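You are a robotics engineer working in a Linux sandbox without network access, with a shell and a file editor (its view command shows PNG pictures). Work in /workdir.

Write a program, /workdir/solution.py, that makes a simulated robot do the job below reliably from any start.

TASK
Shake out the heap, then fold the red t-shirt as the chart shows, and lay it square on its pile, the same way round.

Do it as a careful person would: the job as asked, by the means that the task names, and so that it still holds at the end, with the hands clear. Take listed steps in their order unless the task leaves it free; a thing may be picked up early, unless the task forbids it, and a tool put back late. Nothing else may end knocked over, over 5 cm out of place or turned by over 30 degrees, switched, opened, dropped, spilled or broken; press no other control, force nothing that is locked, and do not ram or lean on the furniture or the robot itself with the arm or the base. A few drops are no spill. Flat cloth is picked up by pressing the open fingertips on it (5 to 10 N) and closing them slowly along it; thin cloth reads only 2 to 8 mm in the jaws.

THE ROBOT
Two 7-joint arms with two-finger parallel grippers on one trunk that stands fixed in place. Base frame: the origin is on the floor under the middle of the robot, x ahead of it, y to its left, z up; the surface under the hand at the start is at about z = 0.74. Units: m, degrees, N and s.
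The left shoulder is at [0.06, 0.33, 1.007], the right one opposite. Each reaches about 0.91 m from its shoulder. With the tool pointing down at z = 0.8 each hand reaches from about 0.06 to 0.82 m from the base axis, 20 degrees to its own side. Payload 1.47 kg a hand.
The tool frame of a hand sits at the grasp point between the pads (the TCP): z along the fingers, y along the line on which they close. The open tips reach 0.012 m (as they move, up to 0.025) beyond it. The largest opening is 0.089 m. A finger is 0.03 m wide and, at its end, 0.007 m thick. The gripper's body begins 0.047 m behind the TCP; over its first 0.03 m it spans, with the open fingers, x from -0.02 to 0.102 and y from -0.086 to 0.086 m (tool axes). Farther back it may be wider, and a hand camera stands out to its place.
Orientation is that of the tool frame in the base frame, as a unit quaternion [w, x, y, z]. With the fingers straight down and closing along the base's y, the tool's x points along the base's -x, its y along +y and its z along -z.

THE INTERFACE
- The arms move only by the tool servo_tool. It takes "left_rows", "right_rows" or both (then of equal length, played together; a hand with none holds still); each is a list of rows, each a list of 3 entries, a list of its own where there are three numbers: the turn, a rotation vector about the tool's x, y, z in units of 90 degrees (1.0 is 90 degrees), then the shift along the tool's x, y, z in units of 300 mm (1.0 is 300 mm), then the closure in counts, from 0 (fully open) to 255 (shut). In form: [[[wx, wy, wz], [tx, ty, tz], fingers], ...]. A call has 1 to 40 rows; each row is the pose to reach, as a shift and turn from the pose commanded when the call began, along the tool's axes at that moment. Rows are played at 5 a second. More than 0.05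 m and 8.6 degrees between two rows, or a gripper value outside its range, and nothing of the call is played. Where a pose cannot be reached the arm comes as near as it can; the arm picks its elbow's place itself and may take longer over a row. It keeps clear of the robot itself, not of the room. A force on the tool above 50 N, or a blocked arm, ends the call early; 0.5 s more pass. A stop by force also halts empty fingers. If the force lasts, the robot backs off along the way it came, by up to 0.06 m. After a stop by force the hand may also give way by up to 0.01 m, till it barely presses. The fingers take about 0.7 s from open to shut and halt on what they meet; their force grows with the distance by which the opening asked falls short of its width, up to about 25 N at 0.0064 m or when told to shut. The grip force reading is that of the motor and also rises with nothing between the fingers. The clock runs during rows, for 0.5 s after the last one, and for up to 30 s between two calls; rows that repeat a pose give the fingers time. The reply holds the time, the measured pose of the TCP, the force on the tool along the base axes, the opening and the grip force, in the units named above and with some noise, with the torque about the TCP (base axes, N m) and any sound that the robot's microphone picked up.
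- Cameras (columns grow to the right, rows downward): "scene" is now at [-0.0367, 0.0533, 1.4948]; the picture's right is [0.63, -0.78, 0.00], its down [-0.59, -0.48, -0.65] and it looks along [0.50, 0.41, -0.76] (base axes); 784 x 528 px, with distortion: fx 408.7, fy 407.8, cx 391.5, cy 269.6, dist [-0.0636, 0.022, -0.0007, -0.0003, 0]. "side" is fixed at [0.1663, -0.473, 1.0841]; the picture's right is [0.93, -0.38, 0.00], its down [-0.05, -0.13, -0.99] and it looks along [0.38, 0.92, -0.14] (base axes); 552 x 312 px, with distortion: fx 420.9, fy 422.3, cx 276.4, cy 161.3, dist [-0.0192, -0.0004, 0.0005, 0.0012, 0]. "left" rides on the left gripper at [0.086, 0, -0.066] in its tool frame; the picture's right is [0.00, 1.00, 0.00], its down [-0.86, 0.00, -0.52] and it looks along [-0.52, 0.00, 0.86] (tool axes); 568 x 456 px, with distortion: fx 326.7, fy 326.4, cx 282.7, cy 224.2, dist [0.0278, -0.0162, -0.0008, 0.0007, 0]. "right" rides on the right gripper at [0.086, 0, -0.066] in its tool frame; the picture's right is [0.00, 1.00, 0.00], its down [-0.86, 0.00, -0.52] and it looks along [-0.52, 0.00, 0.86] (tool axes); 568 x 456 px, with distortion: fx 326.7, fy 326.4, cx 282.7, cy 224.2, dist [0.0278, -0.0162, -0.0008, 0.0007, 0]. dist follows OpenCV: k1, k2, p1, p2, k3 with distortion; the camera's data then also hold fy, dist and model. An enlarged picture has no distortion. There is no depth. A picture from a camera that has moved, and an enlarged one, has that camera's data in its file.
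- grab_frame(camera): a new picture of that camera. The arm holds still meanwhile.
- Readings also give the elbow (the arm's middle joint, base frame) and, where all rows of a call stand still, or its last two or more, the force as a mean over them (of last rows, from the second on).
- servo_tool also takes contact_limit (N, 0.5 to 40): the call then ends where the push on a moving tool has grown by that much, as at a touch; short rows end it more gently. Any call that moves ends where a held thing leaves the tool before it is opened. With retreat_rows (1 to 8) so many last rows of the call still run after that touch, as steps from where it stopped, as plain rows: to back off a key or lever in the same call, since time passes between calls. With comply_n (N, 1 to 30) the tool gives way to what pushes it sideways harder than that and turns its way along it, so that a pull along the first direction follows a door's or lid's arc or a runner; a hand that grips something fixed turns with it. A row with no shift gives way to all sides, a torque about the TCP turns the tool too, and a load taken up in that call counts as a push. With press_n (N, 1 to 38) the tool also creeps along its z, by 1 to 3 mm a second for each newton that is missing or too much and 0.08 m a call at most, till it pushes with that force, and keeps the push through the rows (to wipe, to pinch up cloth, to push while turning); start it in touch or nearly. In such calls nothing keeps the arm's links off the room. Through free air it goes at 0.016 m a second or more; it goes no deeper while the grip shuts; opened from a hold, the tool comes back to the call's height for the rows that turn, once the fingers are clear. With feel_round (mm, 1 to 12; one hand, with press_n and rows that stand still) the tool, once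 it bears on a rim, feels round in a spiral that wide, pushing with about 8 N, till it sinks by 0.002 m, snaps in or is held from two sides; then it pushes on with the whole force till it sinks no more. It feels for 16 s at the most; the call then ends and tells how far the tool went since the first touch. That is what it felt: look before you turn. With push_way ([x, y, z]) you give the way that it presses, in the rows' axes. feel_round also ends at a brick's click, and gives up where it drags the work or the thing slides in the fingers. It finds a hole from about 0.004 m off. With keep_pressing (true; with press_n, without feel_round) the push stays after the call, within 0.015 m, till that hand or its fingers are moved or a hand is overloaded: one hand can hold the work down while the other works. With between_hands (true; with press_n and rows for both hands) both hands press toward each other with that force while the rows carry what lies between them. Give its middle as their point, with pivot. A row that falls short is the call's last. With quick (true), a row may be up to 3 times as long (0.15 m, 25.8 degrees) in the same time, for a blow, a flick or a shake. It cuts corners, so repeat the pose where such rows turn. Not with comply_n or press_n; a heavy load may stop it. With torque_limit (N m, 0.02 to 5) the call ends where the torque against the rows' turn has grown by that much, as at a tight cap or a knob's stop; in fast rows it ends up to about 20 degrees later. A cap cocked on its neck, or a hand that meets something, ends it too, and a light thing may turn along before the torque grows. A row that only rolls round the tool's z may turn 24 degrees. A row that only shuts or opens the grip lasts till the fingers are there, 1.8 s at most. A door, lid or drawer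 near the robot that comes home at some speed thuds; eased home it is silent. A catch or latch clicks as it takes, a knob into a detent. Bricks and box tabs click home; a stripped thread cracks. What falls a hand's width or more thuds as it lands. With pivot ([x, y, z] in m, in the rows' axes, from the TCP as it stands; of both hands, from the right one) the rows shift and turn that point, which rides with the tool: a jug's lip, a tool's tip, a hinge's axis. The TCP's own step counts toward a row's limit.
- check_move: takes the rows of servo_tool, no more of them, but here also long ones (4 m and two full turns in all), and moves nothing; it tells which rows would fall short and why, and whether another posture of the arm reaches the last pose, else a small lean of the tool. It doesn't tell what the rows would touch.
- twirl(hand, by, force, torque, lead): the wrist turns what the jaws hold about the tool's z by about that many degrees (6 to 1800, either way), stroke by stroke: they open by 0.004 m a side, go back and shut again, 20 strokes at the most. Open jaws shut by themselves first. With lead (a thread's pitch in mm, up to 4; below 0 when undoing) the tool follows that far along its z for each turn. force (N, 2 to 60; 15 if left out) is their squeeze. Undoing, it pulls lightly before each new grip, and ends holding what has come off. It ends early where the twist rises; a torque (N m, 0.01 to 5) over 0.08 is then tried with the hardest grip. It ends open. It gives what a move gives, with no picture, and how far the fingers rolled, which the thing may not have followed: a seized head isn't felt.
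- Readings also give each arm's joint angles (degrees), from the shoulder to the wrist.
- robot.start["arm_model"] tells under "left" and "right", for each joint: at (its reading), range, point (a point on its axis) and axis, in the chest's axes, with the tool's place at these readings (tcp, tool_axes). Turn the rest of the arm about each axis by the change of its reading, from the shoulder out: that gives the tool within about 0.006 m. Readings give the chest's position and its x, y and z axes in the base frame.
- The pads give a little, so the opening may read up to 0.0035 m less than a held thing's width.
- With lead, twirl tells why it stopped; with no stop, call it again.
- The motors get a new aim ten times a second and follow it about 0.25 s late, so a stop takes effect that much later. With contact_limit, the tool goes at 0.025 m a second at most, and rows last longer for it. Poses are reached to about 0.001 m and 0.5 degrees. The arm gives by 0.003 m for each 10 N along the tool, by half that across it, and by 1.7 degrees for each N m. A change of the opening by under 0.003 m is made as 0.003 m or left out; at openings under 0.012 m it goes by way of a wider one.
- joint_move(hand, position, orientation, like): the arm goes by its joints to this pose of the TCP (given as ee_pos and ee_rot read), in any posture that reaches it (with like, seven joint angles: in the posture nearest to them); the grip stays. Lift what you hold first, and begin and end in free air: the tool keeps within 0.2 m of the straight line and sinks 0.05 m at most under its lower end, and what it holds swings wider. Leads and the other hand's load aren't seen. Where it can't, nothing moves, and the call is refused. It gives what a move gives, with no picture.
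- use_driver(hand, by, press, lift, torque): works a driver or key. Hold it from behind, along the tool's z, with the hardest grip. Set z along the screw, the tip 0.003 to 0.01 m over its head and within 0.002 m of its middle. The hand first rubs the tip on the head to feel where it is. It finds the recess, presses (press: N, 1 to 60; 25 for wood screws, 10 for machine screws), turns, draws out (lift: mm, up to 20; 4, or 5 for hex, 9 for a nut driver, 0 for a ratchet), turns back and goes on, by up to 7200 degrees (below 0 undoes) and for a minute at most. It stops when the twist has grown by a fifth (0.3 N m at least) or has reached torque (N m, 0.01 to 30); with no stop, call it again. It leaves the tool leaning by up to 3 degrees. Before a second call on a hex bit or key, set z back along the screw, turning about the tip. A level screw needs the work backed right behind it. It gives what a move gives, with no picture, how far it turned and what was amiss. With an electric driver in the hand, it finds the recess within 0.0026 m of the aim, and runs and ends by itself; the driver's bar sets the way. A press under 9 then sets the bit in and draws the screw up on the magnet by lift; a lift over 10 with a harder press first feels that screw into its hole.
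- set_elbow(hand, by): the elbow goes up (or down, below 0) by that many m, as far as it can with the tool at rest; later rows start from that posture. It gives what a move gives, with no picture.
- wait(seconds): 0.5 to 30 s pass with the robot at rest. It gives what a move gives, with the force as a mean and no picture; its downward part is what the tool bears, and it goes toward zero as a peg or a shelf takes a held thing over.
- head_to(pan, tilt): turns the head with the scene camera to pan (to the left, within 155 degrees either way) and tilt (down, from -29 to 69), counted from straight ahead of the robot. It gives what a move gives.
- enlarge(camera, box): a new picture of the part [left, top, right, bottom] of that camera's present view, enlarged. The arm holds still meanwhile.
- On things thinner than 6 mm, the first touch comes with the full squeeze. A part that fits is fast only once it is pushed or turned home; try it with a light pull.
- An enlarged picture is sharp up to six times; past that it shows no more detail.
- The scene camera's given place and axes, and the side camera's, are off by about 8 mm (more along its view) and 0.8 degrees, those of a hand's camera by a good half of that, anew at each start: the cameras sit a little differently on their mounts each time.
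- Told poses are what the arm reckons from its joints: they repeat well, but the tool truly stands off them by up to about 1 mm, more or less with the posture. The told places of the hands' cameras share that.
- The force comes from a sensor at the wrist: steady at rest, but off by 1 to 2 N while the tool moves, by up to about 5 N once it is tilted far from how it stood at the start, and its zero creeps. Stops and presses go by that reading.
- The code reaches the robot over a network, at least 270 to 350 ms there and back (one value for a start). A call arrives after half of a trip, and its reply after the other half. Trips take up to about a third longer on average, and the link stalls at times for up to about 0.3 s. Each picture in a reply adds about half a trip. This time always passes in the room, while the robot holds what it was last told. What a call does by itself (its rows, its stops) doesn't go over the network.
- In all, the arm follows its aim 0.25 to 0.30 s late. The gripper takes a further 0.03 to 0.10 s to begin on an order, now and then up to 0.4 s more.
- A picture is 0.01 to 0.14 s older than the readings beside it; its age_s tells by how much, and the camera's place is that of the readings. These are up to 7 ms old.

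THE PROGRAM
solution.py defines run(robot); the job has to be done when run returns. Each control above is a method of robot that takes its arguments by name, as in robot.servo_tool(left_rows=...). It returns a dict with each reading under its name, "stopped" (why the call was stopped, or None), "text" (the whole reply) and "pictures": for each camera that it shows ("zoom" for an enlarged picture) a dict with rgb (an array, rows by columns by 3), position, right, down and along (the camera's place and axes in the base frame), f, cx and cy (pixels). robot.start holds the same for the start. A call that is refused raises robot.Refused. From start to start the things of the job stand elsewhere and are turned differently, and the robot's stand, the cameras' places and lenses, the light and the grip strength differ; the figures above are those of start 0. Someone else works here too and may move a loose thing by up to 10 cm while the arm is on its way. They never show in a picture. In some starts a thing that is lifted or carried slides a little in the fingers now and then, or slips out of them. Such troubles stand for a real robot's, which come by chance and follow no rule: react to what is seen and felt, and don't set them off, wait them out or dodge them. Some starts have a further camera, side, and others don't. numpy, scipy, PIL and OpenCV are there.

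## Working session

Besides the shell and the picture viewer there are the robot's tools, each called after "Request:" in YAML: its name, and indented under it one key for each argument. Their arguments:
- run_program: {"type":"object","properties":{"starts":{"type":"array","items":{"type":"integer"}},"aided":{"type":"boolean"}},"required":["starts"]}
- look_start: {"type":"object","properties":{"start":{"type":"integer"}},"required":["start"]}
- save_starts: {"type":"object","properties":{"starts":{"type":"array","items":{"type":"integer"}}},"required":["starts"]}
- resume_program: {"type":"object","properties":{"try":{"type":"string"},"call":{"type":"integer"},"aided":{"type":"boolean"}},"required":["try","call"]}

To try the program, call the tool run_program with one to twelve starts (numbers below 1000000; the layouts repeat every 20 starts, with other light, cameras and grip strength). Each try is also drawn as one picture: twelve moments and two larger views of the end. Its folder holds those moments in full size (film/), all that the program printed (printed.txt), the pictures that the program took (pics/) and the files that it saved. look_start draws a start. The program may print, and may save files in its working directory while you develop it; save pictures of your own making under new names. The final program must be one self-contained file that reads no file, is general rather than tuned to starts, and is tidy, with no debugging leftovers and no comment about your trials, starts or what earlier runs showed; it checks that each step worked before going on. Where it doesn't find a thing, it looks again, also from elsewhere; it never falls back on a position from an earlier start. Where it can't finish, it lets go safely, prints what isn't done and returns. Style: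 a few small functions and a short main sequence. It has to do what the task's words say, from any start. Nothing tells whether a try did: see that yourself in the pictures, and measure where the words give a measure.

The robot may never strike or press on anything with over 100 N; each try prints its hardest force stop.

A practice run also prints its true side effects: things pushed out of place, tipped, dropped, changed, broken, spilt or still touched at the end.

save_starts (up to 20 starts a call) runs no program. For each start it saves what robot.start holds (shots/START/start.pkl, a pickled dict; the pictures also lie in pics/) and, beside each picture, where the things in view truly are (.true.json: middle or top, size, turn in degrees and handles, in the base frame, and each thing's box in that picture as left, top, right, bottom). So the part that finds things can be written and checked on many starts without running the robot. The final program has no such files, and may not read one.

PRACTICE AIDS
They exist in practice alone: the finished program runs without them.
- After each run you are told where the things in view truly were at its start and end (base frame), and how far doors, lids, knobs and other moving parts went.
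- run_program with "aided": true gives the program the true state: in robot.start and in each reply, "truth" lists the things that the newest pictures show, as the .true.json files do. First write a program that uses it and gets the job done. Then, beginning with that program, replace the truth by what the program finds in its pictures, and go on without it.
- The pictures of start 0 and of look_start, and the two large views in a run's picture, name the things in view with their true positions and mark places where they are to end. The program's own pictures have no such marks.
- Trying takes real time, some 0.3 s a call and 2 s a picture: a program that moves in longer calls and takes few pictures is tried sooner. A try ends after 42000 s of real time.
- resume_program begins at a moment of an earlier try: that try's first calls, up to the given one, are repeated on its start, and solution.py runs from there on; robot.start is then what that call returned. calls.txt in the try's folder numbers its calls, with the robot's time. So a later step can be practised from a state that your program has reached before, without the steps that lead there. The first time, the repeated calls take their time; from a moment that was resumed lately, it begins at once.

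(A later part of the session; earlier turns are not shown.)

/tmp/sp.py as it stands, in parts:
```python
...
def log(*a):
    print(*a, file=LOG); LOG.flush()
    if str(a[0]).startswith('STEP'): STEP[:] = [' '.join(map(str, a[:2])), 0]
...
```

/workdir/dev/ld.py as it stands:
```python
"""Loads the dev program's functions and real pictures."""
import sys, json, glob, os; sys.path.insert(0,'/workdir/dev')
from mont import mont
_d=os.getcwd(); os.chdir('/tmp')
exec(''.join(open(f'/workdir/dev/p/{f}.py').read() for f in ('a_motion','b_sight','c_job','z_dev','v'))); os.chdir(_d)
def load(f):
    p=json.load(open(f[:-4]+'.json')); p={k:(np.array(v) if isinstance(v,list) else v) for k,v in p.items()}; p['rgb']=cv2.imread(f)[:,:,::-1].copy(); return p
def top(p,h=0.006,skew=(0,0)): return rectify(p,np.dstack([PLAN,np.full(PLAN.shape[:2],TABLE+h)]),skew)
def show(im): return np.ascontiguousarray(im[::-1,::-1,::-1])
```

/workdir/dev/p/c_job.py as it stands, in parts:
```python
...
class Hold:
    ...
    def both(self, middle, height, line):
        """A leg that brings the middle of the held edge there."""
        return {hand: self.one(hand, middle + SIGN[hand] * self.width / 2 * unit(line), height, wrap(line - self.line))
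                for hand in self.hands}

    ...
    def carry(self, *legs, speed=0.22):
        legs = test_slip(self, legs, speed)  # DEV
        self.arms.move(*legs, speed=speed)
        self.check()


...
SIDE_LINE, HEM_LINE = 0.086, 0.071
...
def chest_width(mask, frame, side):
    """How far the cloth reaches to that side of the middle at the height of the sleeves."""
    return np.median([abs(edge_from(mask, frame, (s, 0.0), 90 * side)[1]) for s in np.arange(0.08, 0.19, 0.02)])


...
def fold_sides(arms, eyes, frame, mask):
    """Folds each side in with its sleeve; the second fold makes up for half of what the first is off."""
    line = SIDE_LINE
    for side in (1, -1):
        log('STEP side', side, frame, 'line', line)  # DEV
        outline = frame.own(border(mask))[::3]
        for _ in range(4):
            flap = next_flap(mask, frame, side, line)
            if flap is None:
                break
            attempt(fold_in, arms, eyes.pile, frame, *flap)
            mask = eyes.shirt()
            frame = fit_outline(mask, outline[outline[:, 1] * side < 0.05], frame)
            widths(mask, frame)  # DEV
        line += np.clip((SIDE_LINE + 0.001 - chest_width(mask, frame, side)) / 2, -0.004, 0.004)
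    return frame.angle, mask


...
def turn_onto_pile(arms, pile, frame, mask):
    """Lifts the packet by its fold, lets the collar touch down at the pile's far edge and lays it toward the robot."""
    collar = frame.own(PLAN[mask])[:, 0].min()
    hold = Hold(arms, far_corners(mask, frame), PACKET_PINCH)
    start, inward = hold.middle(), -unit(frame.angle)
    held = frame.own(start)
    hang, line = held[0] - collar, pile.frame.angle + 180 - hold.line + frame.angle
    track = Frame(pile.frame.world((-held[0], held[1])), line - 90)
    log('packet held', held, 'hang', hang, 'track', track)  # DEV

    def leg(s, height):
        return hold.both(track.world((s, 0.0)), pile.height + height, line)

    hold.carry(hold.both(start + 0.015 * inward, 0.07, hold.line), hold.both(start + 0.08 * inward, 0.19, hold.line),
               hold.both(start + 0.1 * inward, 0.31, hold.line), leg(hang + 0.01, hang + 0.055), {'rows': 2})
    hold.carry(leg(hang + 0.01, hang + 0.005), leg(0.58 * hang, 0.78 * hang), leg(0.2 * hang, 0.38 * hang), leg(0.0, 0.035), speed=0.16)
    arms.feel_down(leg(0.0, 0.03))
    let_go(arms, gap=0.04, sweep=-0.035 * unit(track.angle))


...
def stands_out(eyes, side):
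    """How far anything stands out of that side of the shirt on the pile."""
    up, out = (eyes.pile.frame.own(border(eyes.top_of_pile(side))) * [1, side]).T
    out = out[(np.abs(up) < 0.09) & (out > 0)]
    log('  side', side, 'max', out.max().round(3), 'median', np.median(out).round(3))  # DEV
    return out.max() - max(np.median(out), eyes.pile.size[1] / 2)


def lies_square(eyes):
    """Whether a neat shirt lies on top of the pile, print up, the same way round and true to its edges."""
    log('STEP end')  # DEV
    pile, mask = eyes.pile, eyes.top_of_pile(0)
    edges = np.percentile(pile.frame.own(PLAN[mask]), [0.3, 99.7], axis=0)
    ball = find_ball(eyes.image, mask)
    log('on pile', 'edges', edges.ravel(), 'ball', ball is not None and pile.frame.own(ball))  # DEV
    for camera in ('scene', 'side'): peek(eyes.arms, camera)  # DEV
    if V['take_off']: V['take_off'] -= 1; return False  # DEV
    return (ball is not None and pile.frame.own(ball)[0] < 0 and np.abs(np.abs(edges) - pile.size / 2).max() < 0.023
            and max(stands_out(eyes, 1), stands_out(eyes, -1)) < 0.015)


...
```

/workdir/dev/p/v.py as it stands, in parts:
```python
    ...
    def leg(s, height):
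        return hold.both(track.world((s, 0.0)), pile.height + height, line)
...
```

```bash
cd /workdir; cat dev/p/a_motion.py dev/p/b_sight.py; cat dev/p/v.py; cat dev/fin.py
```

```text
"""Shake out a heaped t-shirt, fold it as the chart shows and lay it on its pile."""
from collections import namedtuple
from contextlib import suppress

import cv2
import numpy as np
from scipy import ndimage, optimize
from scipy.spatial.transform import Rotation, Slerp

HANDS = ('left', 'right')
SIGN = {'left': 1, 'right': -1}
SHOULDER = {'left': np.array([0.06, 0.33, 1.007]), 'right': np.array([0.06, -0.33, 1.007])}
TABLE = 0.74
DOWN = Rotation.from_euler('x', 180, degrees=True)
# The wrist's distance from the fingertips, and the least and most it may be from the shoulder.
WRIST, WRIST_REACH = 0.26, (0.24, 0.69)
# The gripper's opening, and how far its tips reach beyond the TCP, at these closures.
GRIP_COUNTS = [255, 210, 170, 130, 80, 0]
GRIP_GAP = [0.0, 0.0155, 0.0296, 0.0435, 0.061, 0.089]
GRIP_TIP = [0.0245, 0.0253, 0.0249, 0.0237, 0.0208, 0.0122]

Pose = namedtuple('Pose', 'tip rot gap')


class Setback(Exception):
    """A step did not go as planned."""


def unit(angle):
    return np.array([np.cos(np.radians(angle)), np.sin(np.radians(angle))])


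def bearing(vector):
    return float(np.degrees(np.arctan2(vector[1], vector[0])))


def wrap(angle, period=360):
    return (angle + period / 2) % period - period / 2


def norm(vector):
    return np.linalg.norm(vector, axis=-1)


# ---------------------------------------------------------------- moving

def leaning(toward, angle):
    """The turn that swings downward fingers by angle toward that bearing."""
    return Rotation.from_rotvec(np.r_[unit(toward - 90), 0] * angle, degrees=True)


def radial(hand, xy):
    return bearing(xy[:2] - SHOULDER[hand][:2])


def lean_needed(hand, tip, rot=DOWN):
    """How far the fingers must lean away from the shoulder (or toward it, below 0) for the wrist to reach."""
    leans = np.array(sorted(range(-30, 76), key=abs))
    wrists = tip - leaning(radial(hand, tip), leans[:, None]).apply(rot.apply([0, 0, WRIST]))
    reach = norm(wrists - SHOULDER[hand])
    return leans[np.argmin(np.abs(reach - np.clip(reach, *WRIST_REACH)))]


def clear_of_left_arm(tip, rot):
    """Leans the right hand so that its wrist keeps off the left arm's foot."""
    to_foot = SHOULDER['left'] - tip + rot.apply([0, 0, WRIST])
    room = norm([*to_foot[:2], min(to_foot[2] + 0.2, 0)])
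    return leaning(bearing(to_foot), np.degrees(max(0.215 - room, 0) / WRIST)) * rot


def pose(hand, xy, height, heading, gap=0.0, toward=0.0, lean=0.0):
    """Fingertips at height over the table, the camera's side at heading, leaning as asked and as reach needs."""
    tip = np.r_[xy, TABLE + height]
    rot = leaning(toward, lean) * Rotation.from_euler('z', heading, degrees=True) * DOWN
    rot = leaning(radial(hand, tip), lean_needed(hand, tip, rot)) * rot
    if hand == 'right':
        rot = clear_of_left_arm(tip, rot)
    across, along = np.abs(rot.as_matrix()[2, :2])
    return Pose(tip + [0, 0, 0.011 * across + (gap / 2 + 0.007) * along], rot, gap)


def above(hand, x, y, height, gap=0.0, lean=0.0):
    """An easy pose for the arm over that point, leaning to the left if asked."""
    xy = np.array([x, y])
    return pose(hand, xy, height, radial(hand, xy), gap, 90, lean)


def tcp(p):
    return p.tip - p.rot.apply([0, 0, np.interp(p.gap, GRIP_GAP, GRIP_TIP)])


def shifted(p, by, gap=None):
    return Pose(p.tip + by, p.rot, p.gap if gap is None else gap)


class Arms:
    """Plays paths given in the base frame and keeps track of the commanded poses."""

    def __init__(self, robot):
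        self.robot, self.state = robot, robot.start
        self.at = {hand: Pose(None, None, GRIP_GAP[-1]) for hand in HANDS}
        self.resync(HANDS)

    def measured(self, hand):
        rot, gap = Rotation.from_quat(np.roll(self.state[hand + '_ee_rot'], -1)), self.at[hand].gap
        return Pose(self.state[hand + '_ee_pos'] + rot.apply([0, 0, np.interp(gap, GRIP_GAP, GRIP_TIP)]), rot, gap)

    def resync(self, hands):
        self.at.update({hand: self.measured(hand) for hand in hands})

    def force(self, hand):
        return np.array(self.state[hand + '_ft_force'])

    def holds(self, hand):
        return self.at[hand].gap == 0 and 0.0004 < self.state[hand + '_opening'] < 0.028

    def jump(self, hand, goal):
        """Goes to the goal by the joints, ending with the elbow up."""
        self.state = self.robot.joint_move(hand=hand, position=tcp(goal).tolist(), orientation=np.roll(goal.rot.as_quat(), 1).tolist(),
                                           like=[-20 * SIGN[hand], -20, 0, 100, 0, 80, 0])
        self.resync([hand])
        log('  jump', hand, self.state['time'], np.round(self.state[hand + '_joint angles']))  # DEV

    def raise_elbows(self):
        for hand in HANDS:
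            if abs(self.state[hand + '_joint angles'][2]) > 30:
                with suppress(self.robot.Refused):
                    self.jump(hand, self.at[hand])

    def steps(self, legs, speed):
        """Cuts legs ({hand: Pose}, optionally with 'speed' or 'rows') into rows of 0.2 s."""
        now = {hand: self.at[hand] for hand in HANDS if any(hand in leg for leg in legs)}
        path = []
        for leg in legs:
            goal = {hand: leg.get(hand, now[hand]) for hand in now}
            length = max(max(norm(tcp(goal[h]) - tcp(now[h])), 0.34 * (goal[h].rot * now[h].rot.inv()).magnitude())
                         for h in now)
            count = max(leg.get('rows', 1), int(np.ceil(5 * length / leg.get('speed', speed))))
            turns = {h: Slerp([0, 1], Rotation.concatenate([now[h].rot, goal[h].rot])) for h in now}
            path += [{h: Pose(now[h].tip * (1 - t) + goal[h].tip * t, turns[h](t), now[h].gap * (1 - t) + goal[h].gap * t)
                      for h in now} for t in np.arange(1, count + 1) / count]
            now = goal
        return path

    def move(self, *legs, speed=0.22):
        path = self.steps(legs, speed)
        for first in range(0, len(path), 40):
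            self.play(path[first:first + 40])

    def play(self, path):
        call = {}
        for hand in path[0]:
            poses = [self.at[hand]] + [step[hand] for step in path]
            back = poses[0].rot.inv()
            call[hand + '_rows'] = [[((back * p.rot).as_rotvec(degrees=True) / 90).tolist(),
                                     (back.apply(tcp(p) - tcp(poses[0])) / 0.3).tolist(),
                                     round(float(np.interp(p.gap, GRIP_GAP, GRIP_COUNTS)))] for p in poses[1:]]
            if any(norm(tcp(a) - tcp(b)) > 0.0495 or (a.rot * b.rot.inv()).magnitude() > 0.148 for a, b in zip(poses, poses[1:])):
                call['quick'] = True
        self.state = self.robot.servo_tool(**call)
        self.at.update(path[-1])
        astray = max(norm(self.measured(hand).tip - self.at[hand].tip) for hand in path[0]) > 0.025
        note(self, path, call, astray)  # DEV
        self.resync([hand for hand in path[0] if self.state['stopped'] or astray or self.at[hand].tip[2] > TABLE + 0.1])
        if self.state['stopped'] or astray:
            raise Setback(self.state['stopped'] or 'a move fell short')

    def feel_down(self, poses):
        """Lowers the hands from these poses in small steps till each bears on something; gives poses that press with about 8 N."""
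        free = {hand: self.force(hand)[2] for hand in poses}
        for _ in range(16):
            self.move({**poses, 'rows': 2})
            push = {hand: self.force(hand)[2] - free[hand] for hand in poses}
            poses = {hand: shifted(p, [0, 0, np.clip((push[hand] - 8) / 3000, -0.0025, 0.006)]) for hand, p in poses.items()}
            if min(push.values()) > 1.5:
                return poses
        raise Setback('nothing is felt under the fingers')


# ---------------------------------------------------------------- seeing

# Pictures are mapped onto this grid of points on the table.
CELL = 0.002
PLAN = np.dstack(np.meshgrid(np.arange(0.12, 0.86, CELL), np.arange(-0.2, 1.0, CELL), indexing='ij'))
# The hand camera's place from the fingertips, in tool axes.
CAMERA = np.array([0.086, 0.0, -0.09])
PARKED = pose('right', np.array([0.4, -0.22]), 0.33, 20, GRIP_GAP[-1])
FOLDED = np.array([0.22, 0.18])
# Half the shirt's outline (neck, shoulder, cuff, armpit, hem), as (down from the collar, out from the middle).
HALF_OUTLINE = np.array([(0.0, 0.047), (0.035, 0.125), (0.105, 0.228), (0.188, 0.176), (0.168, 0.15), (0.425, 0.15)])
HEM = HALF_OUTLINE[-1]
OUTLINE = np.vstack([[(0.014, 0.0)], HALF_OUTLINE, HALF_OUTLINE[::-1] * [1, -1]])


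class Frame(namedtuple('Frame', 'origin angle')):
    """A place and direction on the table; its own points are (along, to the left)."""

    def world(self, points):
        return self.origin + np.asarray(points) @ [unit(self.angle), unit(self.angle + 90)]

    def own(self, points):
        return (points - self.origin) @ np.transpose([unit(self.angle), unit(self.angle + 90)])


def project(picture, points, skew=(0.0, 0.0)):
    """Pixels of base-frame points; skew is the error of the camera's aim."""
    local = (points - picture['position']) @ np.transpose([picture['right'], picture['down'], picture['along']])
    local = local @ Rotation.from_rotvec([*skew, 0]).as_matrix()
    flat = np.clip(local[..., :2] / np.maximum(local[..., 2:], 1e-3), -1.5, 1.5)
    k1, k2 = picture.get('dist', (0, 0))[:2]
    r2 = np.sum(flat ** 2, -1, keepdims=True)
    return flat * (1 + k1 * r2 + k2 * r2 ** 2) * [picture['f'], picture.get('fy', picture['f'])] + [picture['cx'], picture['cy']]


def rectify(picture, points, skew=(0.0, 0.0)):
    pixels = project(picture, points, skew).astype(np.float32)
    return cv2.remap(picture['rgb'], pixels, None, cv2.INTER_LINEAR)


def colours(image, blur=0.6):
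    return np.moveaxis(cv2.GaussianBlur(image.astype(np.float32), (0, 0), blur), -1, 0)


def red_cloth(image):
    """The mask of the red cloth with the print that it encloses."""
    r, g, b = colours(image)
    red = ndimage.binary_opening((r > 1.9 * g + 3) & (g < 1.45 * b + 6))
    return ndimage.binary_fill_holes(ndimage.binary_closing(red))


def pieces(mask):
    labels, count = ndimage.label(mask)
    return [labels == k for k in range(1, count + 1) if np.sum(labels == k) * CELL ** 2 > 0.004]


def border(mask):
    """The outer edge of a mask as points on the table, anticlockwise."""
    cells = max(cv2.findContours(mask.astype(np.uint8), cv2.RETR_EXTERNAL, cv2.CHAIN_APPROX_NONE)[0], key=len)[:, 0]
    return ndimage.gaussian_filter1d(PLAN[cells[:, 1], cells[:, 0]], 1.0, axis=0, mode='wrap')


def area_of(polygon):
    cells = (polygon - PLAN[0, 0])[:, ::-1] / CELL
    return cv2.fillPoly(np.zeros(PLAN.shape[:2], np.uint8), [np.round(cells * 16).astype(np.int32)], 1, shift=4) > 0


def depth(mask):
    """Signed distance from the mask's edge, above 0 inside."""
    return CELL * (ndimage.distance_transform_edt(mask) - ndimage.distance_transform_edt(~mask))


def sample(field, points):
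    return ndimage.map_coordinates(field, ((points - PLAN[0, 0]) / CELL).T, order=1, mode='nearest')


def along(polygon, step=0.006):
    return np.vstack([np.linspace(a, b, max(int(norm(b - a) / step), 1), endpoint=False)
                      for a, b in zip(polygon, np.roll(polygon, -1, 0))])


def fit_outline(mask, points, guess):
    """The frame in which these points of the outline best follow the mask's edge."""
    field = depth(mask)
    best = optimize.least_squares(lambda p: sample(field, Frame(p[:2], p[2]).world(points)), [*guess.origin, guess.angle],
                                  x_scale=[1, 1, 300], loss='cauchy', f_scale=0.004, diff_step=1e-3).x
    return Frame(best[:2], best[2])


def edge_from(mask, frame, point, way):
    """Where the cloth ends when going that way from the point, all in the frame's own terms."""
    ray = point + np.arange(0, 0.5, 0.001)[:, None] * unit(way)
    inside = ray[sample(mask * 1.0, frame.world(ray)) > 0.5]
    if not len(inside):
        raise Setback('the shirt is not where it was laid')
    return inside[-1]


def corners(edge, arm=18):
    """Indices of the edge's convex corners, and the angle at every point."""
    ahead, behind = np.roll(edge, -arm, 0) - edge, np.roll(edge, arm, 0) - edge
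    angle = np.degrees(np.arctan2(behind[:, 1], behind[:, 0]) - np.arctan2(ahead[:, 1], ahead[:, 0])) % 360
    return np.flatnonzero((angle == ndimage.minimum_filter1d(angle, arm, mode='wrap')) & (angle < 135)), angle


def find_hem(edge):
    """The two square corners with a straight edge of the hem's length between them, if they show."""
    best, found = 0.9, None
    indices = corners(edge)[0]
    for i in indices:
        ring = np.roll(edge, -i, 0)
        for j in (indices - i) % len(edge):
            if not 0.2 < norm(ring[j] - ring[0]) < 0.33 or j > len(edge) / 2:
                continue
            own = Frame(ring[0], bearing(ring[j] - ring[0])).own(ring)
            slants = [bearing(own[-k]) - 90 for k in (25, 55)] + [bearing(own[(j + k) % len(own)] - own[j]) - 90 for k in (25, 55)]
            misfit = abs(own[j, 0] - 2 * HEM[1]) / 0.06 + np.abs(own[:j, 1]).max() / 0.04 + np.abs(slants).sum() / 80
            if misfit < best:
                best, found = misfit, (ring[0], ring[j])
    log('  hem misfit', round(best, 2), found)  # DEV
    return found


def find_ends(edge, toward=None):
    """The outermost corner (toward that bearing, if given) and the corner farthest from it."""
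    sharpness = np.clip(135 - corners(edge)[1], 0, 60) * 0.0004
    score = norm(edge[:, None] - edge) + sharpness
    first = np.argmax(sharpness + (score.max(1) if toward is None else edge @ unit(toward)))
    return edge[[first, np.argmax(score[first])]]


def find_cuffs(edge, hem):
    """The outermost point on either side, away from the hem."""
    own = Frame(hem[0], bearing(hem[1] - hem[0])).own(edge)
    return edge[[np.argmax(own[:, 0] * side + (own[:, 1] > 0.17)) for side in (-1, 1)]]


def rectangle(frame, size):
    return frame.world(np.array([(1, 1), (-1, 1), (-1, -1), (1, -1)]) * size / 2)


def square_up(mask, angle):
    """Middle frame and size of the smallest rectangle, lying about that way, that holds all but the mask's fringes."""
    def box(frame):
        low, high = np.percentile(frame.own(PLAN[mask]), [1, 99], axis=0)
        return Frame(frame.world((low + high) / 2), frame.angle), (high - low) / 0.98

    return min((box(Frame(np.zeros(2), angle + turn)) for turn in np.arange(-10, 10.1, 0.5)), key=lambda found: np.prod(found[1]))


class Pile(namedtuple('Pile', 'frame size height')):
    """The top shirt of the pile; the frame points to its collar."""

    def clearance(self):
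        return -depth(area_of(rectangle(self.frame, self.size)))


def find_ball(image, area):
    """The middle of the print's yellow ball within that area, or None."""
    g, b = colours(image, 1.0)[1:]
    yellow = (g - b) * ndimage.binary_erosion(area, iterations=7)
    peak = np.unravel_index(np.argmax(yellow), yellow.shape)
    ball = (yellow > 0.6 * yellow[peak]) & (norm(PLAN - PLAN[peak]) < 0.025)
    return PLAN[ball].mean(0) if g[peak] > 1.6 * b[peak] + 10 and 20 < ball.sum() < 200 else None


def folded_shirt(image, near):
    """Frame (toward the collar), size and print's ball of the nearest neat folded shirt lying face up, or None."""
    for piece in sorted(pieces(red_cloth(image)), key=lambda piece: norm(PLAN[piece].mean(0) - near)):
        hull = cv2.convexHull(border(piece).astype(np.float32))[:, 0]
        centre, size, angle = cv2.minAreaRect(hull)
        size, angle = (size, angle) if size[0] > size[1] else (size[::-1], angle + 90)
        ball = find_ball(image, area_of(hull))
        if ball is not None and np.abs(size - FOLDED).max() < 0.04 and cv2.contourArea(hull) > 0.87 * np.prod(size):
            angle += 180 * ((ball - centre) @ unit(angle) > 0)
            return Frame(np.array(centre), wrap(angle)), np.array(size), ball
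    return None


class Eyes:
    """Looks down with the left hand's camera."""

    def __init__(self, arms):
        self.arms, self.skew, self.pile, self.image = arms, (0.0, 0.0), None, None

    def plan(self, picture, height):
        return rectify(picture, np.dstack([PLAN, np.full(PLAN.shape[:2], TABLE + height)]), self.skew)

    @staticmethod
    def viewpoint(xy, height, heading=0.0):
        """The pose from which the camera looks straight down on that place."""
        view = pose('left', xy, height, heading, GRIP_GAP[-1], heading, 25)
        return pose('left', xy - view.rot.apply(CAMERA)[:2] + 0.05 * unit(heading), height - 0.11, heading, GRIP_GAP[-1], heading, 25)

    def picture(self, view):
        aside = shifted(PARKED, [0, min(view.tip[1] - 0.06, 0), 0])
        self.arms.move({'left': view, 'right': aside, 'speed': 0.55}, {'rows': 2})
        reply = self.arms.robot.grab_frame(camera='left')
        log('PIC'); truth_of(reply)  # DEV
        return reply['pictures']['left']

    def find_pile(self):
        """Finds the pile; three views of its print give its height and the error of the camera's aim."""
        for xy in ((0.4, 0.2), (0.4, 0.0), (0.5, 0.55)):
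            first = self.picture(self.viewpoint(np.array(xy), 0.62))
            seen = folded_shirt(self.plan(first, 0.05), self.pile.frame.origin if self.pile else xy)
            if seen:
                break
        else:
            raise Setback('the pile is not to be seen')
        middle = seen[0].origin
        pictures = [first] + [self.picture(self.viewpoint(middle, 0.55, radial('left', middle) + turn)) for turn in (-50, 80)]
        found = [folded_shirt(self.plan(picture, 0.05), middle) for picture in pictures]
        if None in found:
            raise Setback('the pile is not to be seen')
        pixels = [project(picture, np.r_[shirt[2], TABLE + 0.05], self.skew) for picture, shirt in zip(pictures, found)]
        solved = optimize.least_squares(
            lambda p: np.ravel([project(picture, p[:3], p[3:]) - pixel for picture, pixel in zip(pictures, pixels)]),
            [*middle, TABLE + 0.05, 0, 0]).x
        self.skew, height = solved[3:], solved[2] - TABLE
        top = folded_shirt(self.plan(pictures[-1], height), middle) or found[-1]
        self.pile = Pile(*top[:2], height)
        log('pile', self.pile, 'skew', self.skew)  # DEV

    def loose_shirt(self, xy=(0.42, 0.46), height=0.62, level=0.005):
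        """The mask of the shirt on the table as seen from over that place, or None."""
        self.image = self.plan(self.picture(self.viewpoint(np.array(xy), height)), level)
        self.arms.raise_elbows()
        off_pile = self.pile.clearance()
        found = [piece for piece in pieces(red_cloth(self.image) & (off_pile > 0.012) & ~self.shadow()) if off_pile[piece].max() > 0.08]
        return max(found, key=lambda piece: np.sum(off_pile[piece]), default=None)

    def shirt(self, *view):
        """The mask of the shirt on the table, looked for from further places if need be."""
        for place in (view, [(0.44, 0.75)], [(0.44, 0.15)]):
            mask = self.loose_shirt(*place)
            if mask is not None:
                return mask
        raise Setback('the shirt is not to be seen')

    def top_of_pile(self, side):
        """The mask of the shirt on the pile as seen from over its middle (0) or one of its sides (1, -1)."""
        view = self.viewpoint(self.pile.frame.world((0.0, 0.11 * side)), 0.55)
        self.image = self.plan(self.picture(view), self.pile.height + 0.025)
        on_pile = self.pile.clearance() < 0
        return max(pieces(red_cloth(self.image)), key=lambda piece: np.sum(piece & on_pile), default=on_pile)

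    def face_up(self, mask, hem):
        """Whether the part of the print that shows nearest the hem is its broad lettering."""
        r, g, b = colours(self.image)
        light = (g > 0.55 * r) & (b > 0.5 * r) & (depth(depth(mask) > -0.03) > 0.036)
        across, up = Frame(np.mean(hem, 0), bearing(hem[1] - hem[0])).own(PLAN[ndimage.binary_opening(light)]).T
        across, up = across[np.abs(across) < 0.08], up[np.abs(across) < 0.08]
        log('  print', len(up), len(up) and np.ptp(across[up < up.min() + 0.025]).round(3))  # DEV
        return len(up) > 20 and np.ptp(across[up < up.min() + 0.025]) > 0.066

    def shadow(self):
        """The part of the table that the pile hides from the camera."""
        view = self.arms.at['left']
        eye = view.tip + view.rot.apply(CAMERA)
        top = rectangle(self.pile.frame, self.pile.size + 0.024)
        return area_of(eye[:2] + (top - eye[:2]) / (1 - self.pile.height / (eye[2] - TABLE)))
V = dict(limit=380, take_off=0, slips=[], corner_first=0, deeper=0.0, hem_deeper=0.0, jiggle=0)
def variant(k):
    C, D, J = dict(corner_first=1), dict(deeper=0.006, hem_deeper=0.008), dict(jiggle=1)
    return {7: {**J}, 3: {**C}, 6: {**C, **J}, 13: {**C, **D}, 18: {**D}, 1: {**C, **J}, 2: {**D, **J}, 15: {}, 8: {**C, **D, **J}, 10: {**D, **J}, 9: {**C, **D}, 14: {}}.get(k, {})

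def stage(hold, name, zoom=True):
    arms = hold.arms; mid = np.mean([arms.at[h].tip for h in HANDS], 0); log('STAGE', name, 'tips', *[arms.at[h].tip.round(4).tolist() for h in HANDS])
    for camera in ('scene', 'side') if zoom else ('scene',):
        if camera not in arms.robot.start['pictures']: continue
        r = arms.robot.grab_frame(camera=camera); P = r['pictures'][camera]; truth_of(r)
        if zoom:
            at = mid - [0, 0, min(0.1, (mid[2] - 0.76) / 2)]; c = project(P, at); w = 0.17 * P['f'] / norm(at - P['position']); H, W = P['rgb'].shape[:2]
            with suppress(arms.robot.Refused): arms.robot.enlarge(camera=camera, box=[int(max(c[0] - w, 0)), int(max(c[1] - w, 0)), int(min(c[0] + w, W - 1)), int(min(c[1] + w, H - 1))])

def turn_onto_pile(arms, pile, frame, mask):
    collar = frame.own(PLAN[mask])[:, 0].min()
    hold = Hold(arms, far_corners(mask, frame), PACKET_PINCH)
    start, inward = hold.middle(), -unit(frame.angle)
    held = frame.own(start)
    hang, line = held[0] - collar, pile.frame.angle + 180 - hold.line + frame.angle
    track = Frame(pile.frame.world((-held[0], held[1])), line - 90)
    log('packet held', held, 'hang', hang, 'track', track)
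    def leg(s, height):
        return hold.both(track.world((s, 0.0)), pile.height + height, line)
    stage(hold, 'pinched', False)
    hold.carry(hold.both(start + 0.015 * inward, 0.07, hold.line), hold.both(start + 0.08 * inward, 0.19, hold.line), hold.both(start + 0.1 * inward, 0.31, hold.line), {'rows': 2})
    stage(hold, 'lifted')
    hold.carry(leg(hang + 0.01, hang + 0.055), {'rows': 2})
    stage(hold, 'over')
    if V['jiggle']:
        hold.carry(*[leg(hang + 0.01, hang + 0.085), leg(hang + 0.01, hang + 0.055)] * 2, {'rows': 3}, speed=0.3)
        stage(hold, 'jiggled', False)
    hold.carry(leg(hang + 0.01, hang + 0.005), speed=0.16)
    stage(hold, 'touched')
    hold.carry(leg(0.58 * hang, 0.78 * hang), speed=0.16)
    stage(hold, 'third')
    hold.carry(leg(0.2 * hang, 0.38 * hang), speed=0.16)
    stage(hold, 'most')
    hold.carry(leg(0.0, 0.035), speed=0.16)
    arms.feel_down(leg(0.0, 0.03))
    stage(hold, 'down', False)
    let_go(arms, gap=0.04, sweep=-0.035 * unit(track.angle))

def next_flap(mask, frame, side, line):
    width = chest_width(mask, frame, side)
    own = frame.own(border(mask))
    corner = edge_from(mask, frame, (own[np.argmax(own @ [1, side]), 0] - 0.017, 0.0), 90 * side)
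    line -= V['deeper'] * (side < 0)
    if width > line + 0.04 and not (V['corner_first'] and abs(corner[1]) > 0.125):
        cuff = edge_from(mask, frame, (0.118, 0.0), 90 * side)
        return cuff, (cuff[0], 2 * side * line - cuff[1]), 0.011 - 0.002 * side
    if abs(corner[1]) > SIDE_LINE:
        hem = edge_from(mask, frame, (0.3, 0.0), 0)[0]
        return corner, (hem - 0.017, 2 * side * (HEM_LINE - V['hem_deeper'] * (side < 0)) - corner[1]), 0.009
    return None
import re
s=''.join(open(f'/workdir/dev/p/{n}.py').read() for n in('a_motion','b_sight','c_job'))
s=''.join(l for l in s.splitlines(True) if not l.rstrip().endswith('# DEV'))
open('/workdir/solution.py','w').write(re.sub(r'\n{4,}','\n\n\n',s).rstrip()+'\n')
```

```bash
cd /workdir; cp dev/p/v.py dev/old/v022.py; cp dev/old/p10/v.py dev/p/v.py; mkdir -p dev/old/p11; cp dev/p/*.py dev/old/p11/
python3 - <<'E'
p='/workdir/dev/p/c_job.py'
s=open(p).read()
old="""               hold.both(start + 0.1 * inward, 0.31, hold.line), leg(hang + 0.01, hang + 0.055), {'rows': 2})
    hold.carry(leg(hang + 0.01, hang + 0.005), leg(0.58 * hang, 0.78 * hang), leg(0.2 * hang, 0.38 * hang), leg(0.0, 0.035), speed=0.16)
"""
new="""               hold.both(start + 0.1 * inward, 0.31, hold.line), {'rows': 2})
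    hold.carry(leg(hang + 0.01, hang + 0.055), {'rows': 2}, speed=0.085)
    hold.carry(leg(hang + 0.01, hang), leg(0.58 * hang, 0.76 * hang), leg(0.2 * hang, 0.36 * hang), leg(0.0, 0.035), speed=0.16)
"""
assert old in s; s=s.replace(old,new)
old="""    out = out[(np.abs(up) < 0.09) & (out > 0)]
    log('  side', side, 'max', out.max().round(3), 'median', np.median(out).round(3))  # DEV
    return out.max() - max(np.median(out), eyes.pile.size[1] / 2)
"""
new="""    out = out[(np.abs(up) < 0.09) & (out > 0.05)]
    log('  side', side, 'max', out.max().round(3), 'median', np.median(out).round(3))  # DEV
    return out.max() - max(np.percentile(out, 25), eyes.pile.size[1] / 2)
"""
assert old in s; s=s.replace(old,new)
old="stands_out(eyes, -1)) < 0.015)"; new="stands_out(eyes, -1)) < 0.017)"
assert old in s; s=s.replace(old,new)
old="np.clip((SIDE_LINE + 0.001 - chest_width(mask, frame, side)) / 2, -0.004, 0.004)"; new="np.clip((SIDE_LINE - 0.004 - chest_width(mask, frame, side)) / 2, -0.006, 0.006)"
assert old in s; s=s.replace(old,new)
open(p,'w').write(s)
E
cat dev/p/v.py; cat dev/rp2.py; cat dev/ck.py; ls runs | tail -40
```

```text
V = dict(limit=1500, take_off=0, slips=[])
def variant(k): return {}
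"""rp2.py run: replays the pile finding, flatness and side checks on a try's pictures (needs no log)."""
import sys; sys.path.insert(0,'/workdir/dev')
from ld import *
class E(Eyes):
    def __init__(s,fs): s.skew,s.pile,s.image,s.fs=(0.0,0.0),None,None,list(fs)
    def picture(s,view): return load(s.fs.pop(0))
flat={200:50,201:52,202:50,203:77,204:88,205:49,206:77,207:50,208:85,209:49,210:82,211:49}
for d in sorted(glob.glob(f'runs/{sys.argv[1]}_start*'),key=lambda d:int(d.split('start')[1])):
    s=int(d.split('start')[1]); fs=sorted(glob.glob(d+'/pics/*_left.png')); e=E(fs[-7:-4]); 
    try: e.find_pile()
    except Exception as x: print(s,'no pile',x); continue
    msg=''
    if sys.argv[1]=='019':
        m=max(pieces(red_cloth(top(load(f'{d}/pics/{flat[s]:03d}_left.png'),0.005,e.skew))&(e.pile.clearance()>0.03)),key=np.sum); o=along(OUTLINE); F=fit_outline(m,o,folding_place(e.pile))
        msg=f"lack {-sample(depth(m),F.world(o[np.abs(o[:,1])<=HEM[1]])).min():.3f} cover {m[area_of(F.world(OUTLINE))].mean():.3f}"
    e.fs=fs[-3:]; m=e.top_of_pile(0); P=e.pile; ed=np.percentile(P.frame.own(PLAN[m]),[0.3,99.7],axis=0); ball=find_ball(e.image,m); r=[]
    for side in (1,-1):
        up,out=(P.frame.own(border(e.top_of_pile(side)))*[1,side]).T; out=out[(np.abs(up)<0.09)&(out>0)]; out=out[out>0.05]
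        r.append(f"max {out.max()*1000:.0f} med {np.median(out)*1000:.0f} q25 {np.percentile(out,25)*1000:.0f}")
    print(s,msg,'h',round(P.height*1000),'size',(P.size*1000).round(),'edges',(ed.T.ravel()*1000).round(),'ball',None if ball is None else (P.frame.own(ball)*1000).round(),'| L',r[0],'| R',r[1])
"""ck.py run 'start:x,y,turn' ...: the last three left pictures of an unaided try, in the true pile frame."""
import sys; sys.path.insert(0,'/workdir/dev')
from ld import *
def framed(f,fr,z,half=(0.17,0.15),res=0.0008):
    G=np.dstack(np.meshgrid(np.arange(half[0],-half[0],-res),np.arange(half[1],-half[1],-res),indexing='ij')); W=fr.world(G)
    im=rectify(load(f),np.dstack([W,np.full(W.shape[:2],TABLE+z)]))[:,:,::-1].copy(); im=np.clip(255*(im/np.percentile(im,97))**0.75*0.95,0,255).astype(np.uint8)
    px=lambda a,b:(int((half[1]-b)/res),int((half[0]-a)/res))
    cv2.rectangle(im,px(0.1145,0.0945),px(-0.1145,-0.0945),(0,255,0),1)
    cv2.rectangle(im,px(0.1395,0.1195),px(-0.1395,-0.1195),(255,128,0),1); return im
run=sys.argv[1]; ims=[];labs=[]
for a in sys.argv[3:]:
    s,r=a.split(':'); x,y,t=map(float,r.split(',')); F=Frame(np.array([x,y]),t+90)
    fs=sorted(glob.glob(f'/workdir/runs/{run}_start{s}/pics/*_left.png'))[-3:]
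    ims+=[framed(f,F,0.068) for f in fs]; labs+=[s]*3
mont(ims,sys.argv[2],6,320,labs)
017_start114
017_start118
018_start1000
018_start1001
018_start1002
018_start1005
018_start1007
018_start1009
018_start1011
018_start1014
018_start1016
018_start1018
018_start1020
018_start1027
019_start200
019_start201
019_start202
019_start203
019_start204
019_start205
019_start206
019_start207
019_start208
019_start209
019_start210
019_start211
020_start207
021_start206
022_start201
022_start202
022_start203
022_start206
022_start207
022_start208
022_start209
022_start210
022_start73
022_start75
022_start78
022_start94
```

```bash
cd /workdir; python3 dev/fin.py; cp solution.py dev/old/final2.py; diff dev/old/final1.py solution.py; python3 -c "import solution; print('ok')"; rm -rf __pycache__
```

```text
806c806
<         line += np.clip((SIDE_LINE + 0.001 - chest_width(mask, frame, side)) / 2, -0.004, 0.004)
---
>         line += np.clip((SIDE_LINE - 0.004 - chest_width(mask, frame, side)) / 2, -0.006, 0.006)
873,874c873,875
<                hold.both(start + 0.1 * inward, 0.31, hold.line), leg(hang + 0.01, hang + 0.055), {'rows': 2})
<     hold.carry(leg(hang + 0.01, hang + 0.005), leg(0.58 * hang, 0.78 * hang), leg(0.2 * hang, 0.38 * hang), leg(0.0, 0.035), speed=0.16)
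---
>                hold.both(start + 0.1 * inward, 0.31, hold.line), {'rows': 2})
>     hold.carry(leg(hang + 0.01, hang + 0.055), {'rows': 2}, speed=0.085)
>     hold.carry(leg(hang + 0.01, hang), leg(0.58 * hang, 0.76 * hang), leg(0.2 * hang, 0.36 * hang), leg(0.0, 0.035), speed=0.16)
895,896c896,897
<     out = out[(np.abs(up) < 0.09) & (out > 0)]
<     return out.max() - max(np.median(out), eyes.pile.size[1] / 2)
---
>     out = out[(np.abs(up) < 0.09) & (out > 0.05)]
>     return out.max() - max(np.percentile(out, 25), eyes.pile.size[1] / 2)
905c906
<             and max(stands_out(eyes, 1), stands_out(eyes, -1)) < 0.015)
---
>             and max(stands_out(eyes, 1), stands_out(eyes, -1)) < 0.017)
ok
```

Request:
run_program:
  starts: [212,213,214,215,216,217,218,219,220,221,222,223]

```text
start 212: the program ran to its end; ended at 272 s after 135 calls; force stops 0; side effects: none; picture: runs/023_start212/film.png
truly, at the start (base frame, m): red t-shirt middle [0.437, 0.416, 0.772], its own corners (two of the hem, then the upper outer ends) [[0.516, 0.421, 0.741], [0.444, 0.412, 0.741], [0.387, 0.514, 0.741], [0.492, 0.339, 0.741]], the middle of its top edge [0.353, 0.438, 0.745], 20% lying open; folded red t-shirt middle [0.395, 0.065, 0.779], turned -92.0 degrees; folded red t-shirt middle [0.405, 0.066, 0.758], turned -95.0 degrees; shirt board middle [0.4, 0.07, 0.746], turned -93.0 degrees
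truly, at the end (base frame, m): red t-shirt middle [0.382, 0.069, 0.805], its own corners (two of the hem, then the upper outer ends) [[0.463, 0.092, 0.793], [0.468, 0.023, 0.801], [0.426, 0.081, 0.795], [0.416, 0.078, 0.806]], the middle of its top edge [0.506, 0.066, 0.791], 29% lying open; folded red t-shirt middle [0.395, 0.065, 0.779], turned -92.0 degrees

start 213: the program ran to its end; ended at 280 s after 139 calls; force stops 0; side effects: none; picture: runs/023_start213/film.png
truly, at the start (base frame, m): red t-shirt middle [0.437, 0.416, 0.772], its own corners (two of the hem, then the upper outer ends) [[0.516, 0.42, 0.741], [0.444, 0.411, 0.741], [0.388, 0.514, 0.741], [0.492, 0.339, 0.741]], the middle of its top edge [0.353, 0.438, 0.745], 20% lying open; folded red t-shirt middle [0.464, 0.084, 0.779], turned -80.0 degrees; folded red t-shirt middle [0.475, 0.095, 0.758], turned -83.0 degrees; shirt board middle [0.468, 0.089, 0.746], turned -82.0 degrees
truly, at the end (base frame, m): red t-shirt middle [0.462, 0.084, 0.803], its own corners (two of the hem, then the upper outer ends) [[0.539, 0.128, 0.798], [0.552, 0.035, 0.792], [0.504, 0.112, 0.807], [0.508, 0.127, 0.816]], the middle of its top edge [0.577, 0.108, 0.789], 29% lying open; folded red t-shirt middle [0.464, 0.084, 0.779], turned -80.0 degrees

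start 214: the program ran to its end; ended at 233 s after 112 calls; force stops 0; side effects: none; picture: runs/023_start214/film.png
truly, at the start (base frame, m): red t-shirt middle [0.443, 0.434, 0.772], its own corners (two of the hem, then the upper outer ends) [[0.364, 0.43, 0.741], [0.436, 0.439, 0.741], [0.492, 0.336, 0.741], [0.388, 0.511, 0.741]], the middle of its top edge [0.527, 0.412, 0.745], 20% lying open; folded red t-shirt middle [0.419, 0.039, 0.779], turned -87.0 degrees; folded red t-shirt middle [0.43, 0.044, 0.758], turned -90.0 degrees; shirt board middle [0.424, 0.044, 0.746], turned -88.0 degrees
truly, at the end (base frame, m): red t-shirt middle [0.407, 0.04, 0.806], its own corners (two of the hem, then the upper outer ends) [[0.48, 0.069, 0.798], [0.451, -0.019, 0.791], [0.445, 0.057, 0.798], [0.448, 0.046, 0.821]], the middle of its top edge [0.534, 0.042, 0.79], 30% lying open; folded red t-shirt middle [0.419, 0.039, 0.779], turned -87.0 degrees

start 215: the program ran to its end; ended at 284 s after 132 calls; force stops 0; side effects: none; picture: runs/023_start215/film.png
truly, at the start (base frame, m): red t-shirt middle [0.437, 0.416, 0.772], its own corners (two of the hem, then the upper outer ends) [[0.516, 0.421, 0.741], [0.444, 0.412, 0.741], [0.387, 0.514, 0.741], [0.492, 0.339, 0.741]], the middle of its top edge [0.353, 0.438, 0.745], 20% lying open; folded red t-shirt middle [0.495, 0.072, 0.779], turned -90.0 degrees; folded red t-shirt middle [0.505, 0.075, 0.758], turned -93.0 degrees; shirt board middle [0.501, 0.076, 0.746], turned -91.0 degrees
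truly, at the end (base frame, m): red t-shirt middle [0.493, 0.075, 0.802], its own corners (two of the hem, then the upper outer ends) [[0.564, 0.122, 0.797], [0.567, 0.01, 0.803], [0.537, 0.115, 0.801], [0.545, 0.057, 0.8]], the middle of its top edge [0.618, 0.077, 0.785], 30% lying open; folded red t-shirt middle [0.495, 0.072, 0.779], turned -90.0 degrees

start 216: the program ran to its end; ended at 234 s after 114 calls; force stops 0; side effects: none; picture: runs/023_start216/film.png
truly, at the start (base frame, m): red t-shirt middle [0.443, 0.434, 0.772], its own corners (two of the hem, then the upper outer ends) [[0.364, 0.43, 0.741], [0.436, 0.439, 0.741], [0.492, 0.336, 0.741], [0.388, 0.511, 0.741]], the middle of its top edge [0.527, 0.412, 0.745], 20% lying open; folded red t-shirt middle [0.357, 0.061, 0.779], turned -100.0 degrees; folded red t-shirt middle [0.366, 0.058, 0.758], turned -103.0 degrees; shirt board middle [0.363, 0.064, 0.746], turned -101.0 degrees
truly, at the end (base frame, m): red t-shirt middle [0.355, 0.06, 0.803], its own corners (two of the hem, then the upper outer ends) [[0.426, 0.1, 0.795], [0.42, -0.003, 0.796], [0.426, 0.073, 0.805], [0.392, 0.027, 0.813]], the middle of its top edge [0.475, 0.033, 0.785], 29% lying open; folded red t-shirt middle [0.357, 0.061, 0.779], turned -100.0 degrees

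start 217: the program ran to its end; ended at 276 s after 130 calls; force stops 0; side effects: none; picture: runs/023_start217/film.png
truly, at the start (base frame, m): red t-shirt middle [0.437, 0.416, 0.772], its own corners (two of the hem, then the upper outer ends) [[0.516, 0.42, 0.741], [0.444, 0.411, 0.741], [0.388, 0.514, 0.741], [0.492, 0.339, 0.741]], the middle of its top edge [0.353, 0.438, 0.745], 20% lying open; folded red t-shirt middle [0.468, 0.071, 0.779], turned -92.0 degrees; folded red t-shirt middle [0.478, 0.073, 0.758], turned -94.0 degrees; shirt board middle [0.473, 0.076, 0.746], turned -93.0 degrees
truly, at the end (base frame, m): red t-shirt middle [0.465, 0.074, 0.802], its own corners (two of the hem, then the upper outer ends) [[0.545, 0.127, 0.792], [0.537, -0.022, 0.791], [0.516, 0.09, 0.795], [0.495, 0.048, 0.81]], the middle of its top edge [0.588, 0.083, 0.787], 31% lying open; folded red t-shirt middle [0.468, 0.071, 0.779], turned -92.0 degrees

start 218: the program ran to its end; ended at 205 s after 101 calls; force stops 0; side effects: none; picture: runs/023_start218/film.png
truly, at the start (base frame, m): red t-shirt middle [0.443, 0.434, 0.772], its own corners (two of the hem, then the upper outer ends) [[0.364, 0.43, 0.741], [0.436, 0.439, 0.741], [0.492, 0.336, 0.741], [0.388, 0.511, 0.741]], the middle of its top edge [0.527, 0.412, 0.745], 20% lying open; folded red t-shirt middle [0.426, 0.069, 0.779], turned -77.0 degrees; folded red t-shirt middle [0.437, 0.081, 0.758], turned -80.0 degrees; shirt board middle [0.43, 0.074, 0.746], turned -78.0 degrees
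truly, at the end (base frame, m): red t-shirt middle [0.423, 0.073, 0.802], its own corners (two of the hem, then the upper outer ends) [[0.48, 0.142, 0.794], [0.512, 0.018, 0.795], [0.459, 0.117, 0.795], [0.499, 0.06, 0.802]], the middle of its top edge [0.543, 0.101, 0.78], 30% lying open; folded red t-shirt middle [0.426, 0.069, 0.779], turned -77.0 degrees

start 219: the program ran to its end; ended at 287 s after 137 calls; force stops 0; side effects: none; picture: runs/023_start219/film.png
truly, at the start (base frame, m): red t-shirt middle [0.437, 0.416, 0.772], its own corners (two of the hem, then the upper outer ends) [[0.516, 0.42, 0.741], [0.444, 0.411, 0.741], [0.388, 0.514, 0.741], [0.492, 0.339, 0.741]], the middle of its top edge [0.353, 0.438, 0.745], 20% lying open; folded red t-shirt middle [0.482, 0.055, 0.779], turned -86.0 degrees; folded red t-shirt middle [0.495, 0.062, 0.758], turned -88.0 degrees; shirt board middle [0.487, 0.06, 0.746], turned -87.0 degrees
truly, at the end (base frame, m): red t-shirt middle [0.472, 0.058, 0.804], its own corners (two of the hem, then the upper outer ends) [[0.551, 0.108, 0.791], [0.531, 0.043, 0.798], [0.502, 0.098, 0.807], [0.52, 0.038, 0.816]], the middle of its top edge [0.601, 0.066, 0.789], 30% lying open; folded red t-shirt middle [0.482, 0.055, 0.779], turned -86.0 degrees

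start 220: the program ran to its end; ended at 215 s after 105 calls; force stops 0; side effects: none; picture: runs/023_start220/film.png
truly, at the start (base frame, m): red t-shirt middle [0.443, 0.434, 0.772], its own corners (two of the hem, then the upper outer ends) [[0.364, 0.43, 0.741], [0.436, 0.439, 0.741], [0.492, 0.336, 0.741], [0.388, 0.511, 0.741]], the middle of its top edge [0.527, 0.412, 0.745], 20% lying open; folded red t-shirt middle [0.465, 0.06, 0.779], turned -86.0 degrees; folded red t-shirt middle [0.477, 0.067, 0.758], turned -89.0 degrees; shirt board middle [0.47, 0.065, 0.746], turned -87.0 degrees
truly, at the end (base frame, m): red t-shirt middle [0.457, 0.062, 0.804], its own corners (two of the hem, then the upper outer ends) [[0.53, 0.101, 0.792], [0.534, 0.005, 0.799], [0.506, 0.097, 0.808], [0.509, 0.038, 0.812]], the middle of its top edge [0.577, 0.077, 0.791], 28% lying open; folded red t-shirt middle [0.465, 0.06, 0.779], turned -86.0 degrees

start 221: the program ran to its end; ended at 234 s after 113 calls; force stops 0; side effects: none; picture: runs/023_start221/film.png
truly, at the start (base frame, m): red t-shirt middle [0.443, 0.434, 0.772], its own corners (two of the hem, then the upper outer ends) [[0.364, 0.43, 0.741], [0.436, 0.439, 0.741], [0.492, 0.336, 0.741], [0.388, 0.511, 0.741]], the middle of its top edge [0.527, 0.412, 0.745], 20% lying open; folded red t-shirt middle [0.392, 0.055, 0.779], turned -74.0 degrees; folded red t-shirt middle [0.402, 0.067, 0.758], turned -77.0 degrees; shirt board middle [0.396, 0.061, 0.746], turned -75.0 degrees
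truly, at the end (base frame, m): red t-shirt middle [0.375, 0.054, 0.804], its own corners (two of the hem, then the upper outer ends) [[0.42, 0.112, 0.795], [0.445, 0.017, 0.797], [0.394, 0.1, 0.799], [0.444, 0.065, 0.803]], the middle of its top edge [0.511, 0.086, 0.786], 30% lying open; folded red t-shirt middle [0.392, 0.055, 0.779], turned -74.0 degrees

start 222: the program ran to its end; ended at 214 s after 105 calls; force stops 0; side effects: none; picture: runs/023_start222/film.png
truly, at the start (base frame, m): red t-shirt middle [0.443, 0.434, 0.772], its own corners (two of the hem, then the upper outer ends) [[0.364, 0.43, 0.741], [0.436, 0.439, 0.741], [0.492, 0.336, 0.741], [0.388, 0.511, 0.741]], the middle of its top edge [0.527, 0.412, 0.745], 20% lying open; folded red t-shirt middle [0.457, 0.074, 0.779], turned -86.0 degrees; folded red t-shirt middle [0.469, 0.08, 0.758], turned -89.0 degrees; shirt board middle [0.462, 0.079, 0.746], turned -88.0 degrees
truly, at the end (base frame, m): red t-shirt middle [0.451, 0.073, 0.802], its own corners (two of the hem, then the upper outer ends) [[0.511, 0.13, 0.792], [0.529, 0.005, 0.798], [0.497, 0.116, 0.806], [0.494, 0.032, 0.8]], the middle of its top edge [0.578, 0.074, 0.783], 30% lying open; folded red t-shirt middle [0.457, 0.074, 0.779], turned -86.0 degrees

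start 223: the program ran to its end; ended at 294 s after 137 calls; force stops 0; side effects: none; picture: runs/023_start223/film.png
truly, at the start (base frame, m): red t-shirt middle [0.437, 0.416, 0.772], its own corners (two of the hem, then the upper outer ends) [[0.516, 0.42, 0.741], [0.444, 0.411, 0.741], [0.388, 0.514, 0.741], [0.492, 0.339, 0.741]], the middle of its top edge [0.353, 0.438, 0.745], 20% lying open; folded red t-shirt middle [0.352, 0.03, 0.779], turned -89.0 degrees; folded red t-shirt middle [0.362, 0.034, 0.758], turned -92.0 degrees; shirt board middle [0.358, 0.035, 0.746], turned -90.0 degrees
truly, at the end (base frame, m): red t-shirt middle [0.344, 0.035, 0.804], its own corners (two of the hem, then the upper outer ends) [[0.429, 0.081, 0.797], [0.403, -0.042, 0.805], [0.365, 0.062, 0.81], [0.397, 0.023, 0.813]], the middle of its top edge [0.471, 0.041, 0.785], 29% lying open; folded red t-shirt middle [0.352, 0.03, 0.779], turned -89.0 degrees
```

```bash
cd /workdir; cat runs/023_start*/printed.txt; python3 dev/rp2.py 023
python3 dev/ck.py 023 dev/m1.png 212:0.395,0.065,-92 213:0.464,0.084,-80 214:0.419,0.039,-87 215:0.495,0.072,-90 216:0.357,0.061,-100 217:0.468,0.071,-92
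python3 dev/ck.py 023 dev/m2.png 218:0.426,0.069,-77 219:0.482,0.055,-86 220:0.465,0.06,-86 221:0.392,0.055,-74 222:0.457,0.074,-86 223:0.352,0.03,-89
```

```text
212  h 48 size [218. 179.] edges [-112.  110.  -90.   94.] ball [-43.   4.] | L max 99 med 93 q25 92 | R max 96 med 90 q25 89
213  h 37 size [219. 181.] edges [-106.  116.  -98.   95.] ball [-39.  -5.] | L max 99 med 92 q25 91 | R max 104 med 98 q25 93
214  h 51 size [216. 179.] edges [-109.  116.  -92.   94.] ball [-36.  -2.] | L max 97 med 93 q25 93 | R max 95 med 93 q25 91
215  h 36 size [222. 182.] edges [-109.  121.  -95.   97.] ball [-38.   2.] | L max 101 med 95 q25 93 | R max 103 med 97 q25 94
216  h 38 size [219. 181.] edges [-107.  122.  -95.   94.] ball [-37.  -5.] | L max 98 med 94 q25 93 | R max 100 med 95 q25 90
217  h 42 size [215. 179.] edges [-105.  118.  -98.   94.] ball [-35.  11.] | L max 98 med 94 q25 92 | R max 106 med 100 q25 94
218  h 42 size [220. 182.] edges [-108.  121.  -93.   95.] ball [-30.  17.] | L max 99 med 93 q25 92 | R max 100 med 93 q25 89
219  h 50 size [218. 180.] edges [-112.  117.  -89.   96.] ball [-42.  -6.] | L max 102 med 98 q25 96 | R max 94 med 91 q25 90
220  h 39 size [220. 182.] edges [-112.  113.  -91.   95.] ball [-47.  13.] | L max 98 med 94 q25 91 | R max 96 med 94 q25 93
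221  h 52 size [219. 179.] edges [-123.  120.  -88.   95.] ball [-38.   4.] | L max 98 med 95 q25 93 | R max 94 med 93 q25 90
222  h 42 size [217. 180.] edges [-108.  120.  -97.   87.] ball [-34.   4.] | L max 93 med 92 q25 91 | R max 104 med 100 q25 98
223  h 45 size [217. 179.] edges [-111.  117.  -95.   89.] ball [-37.  15.] | L max 93 med 91 q25 91 | R max 103 med 92 q25 89
```

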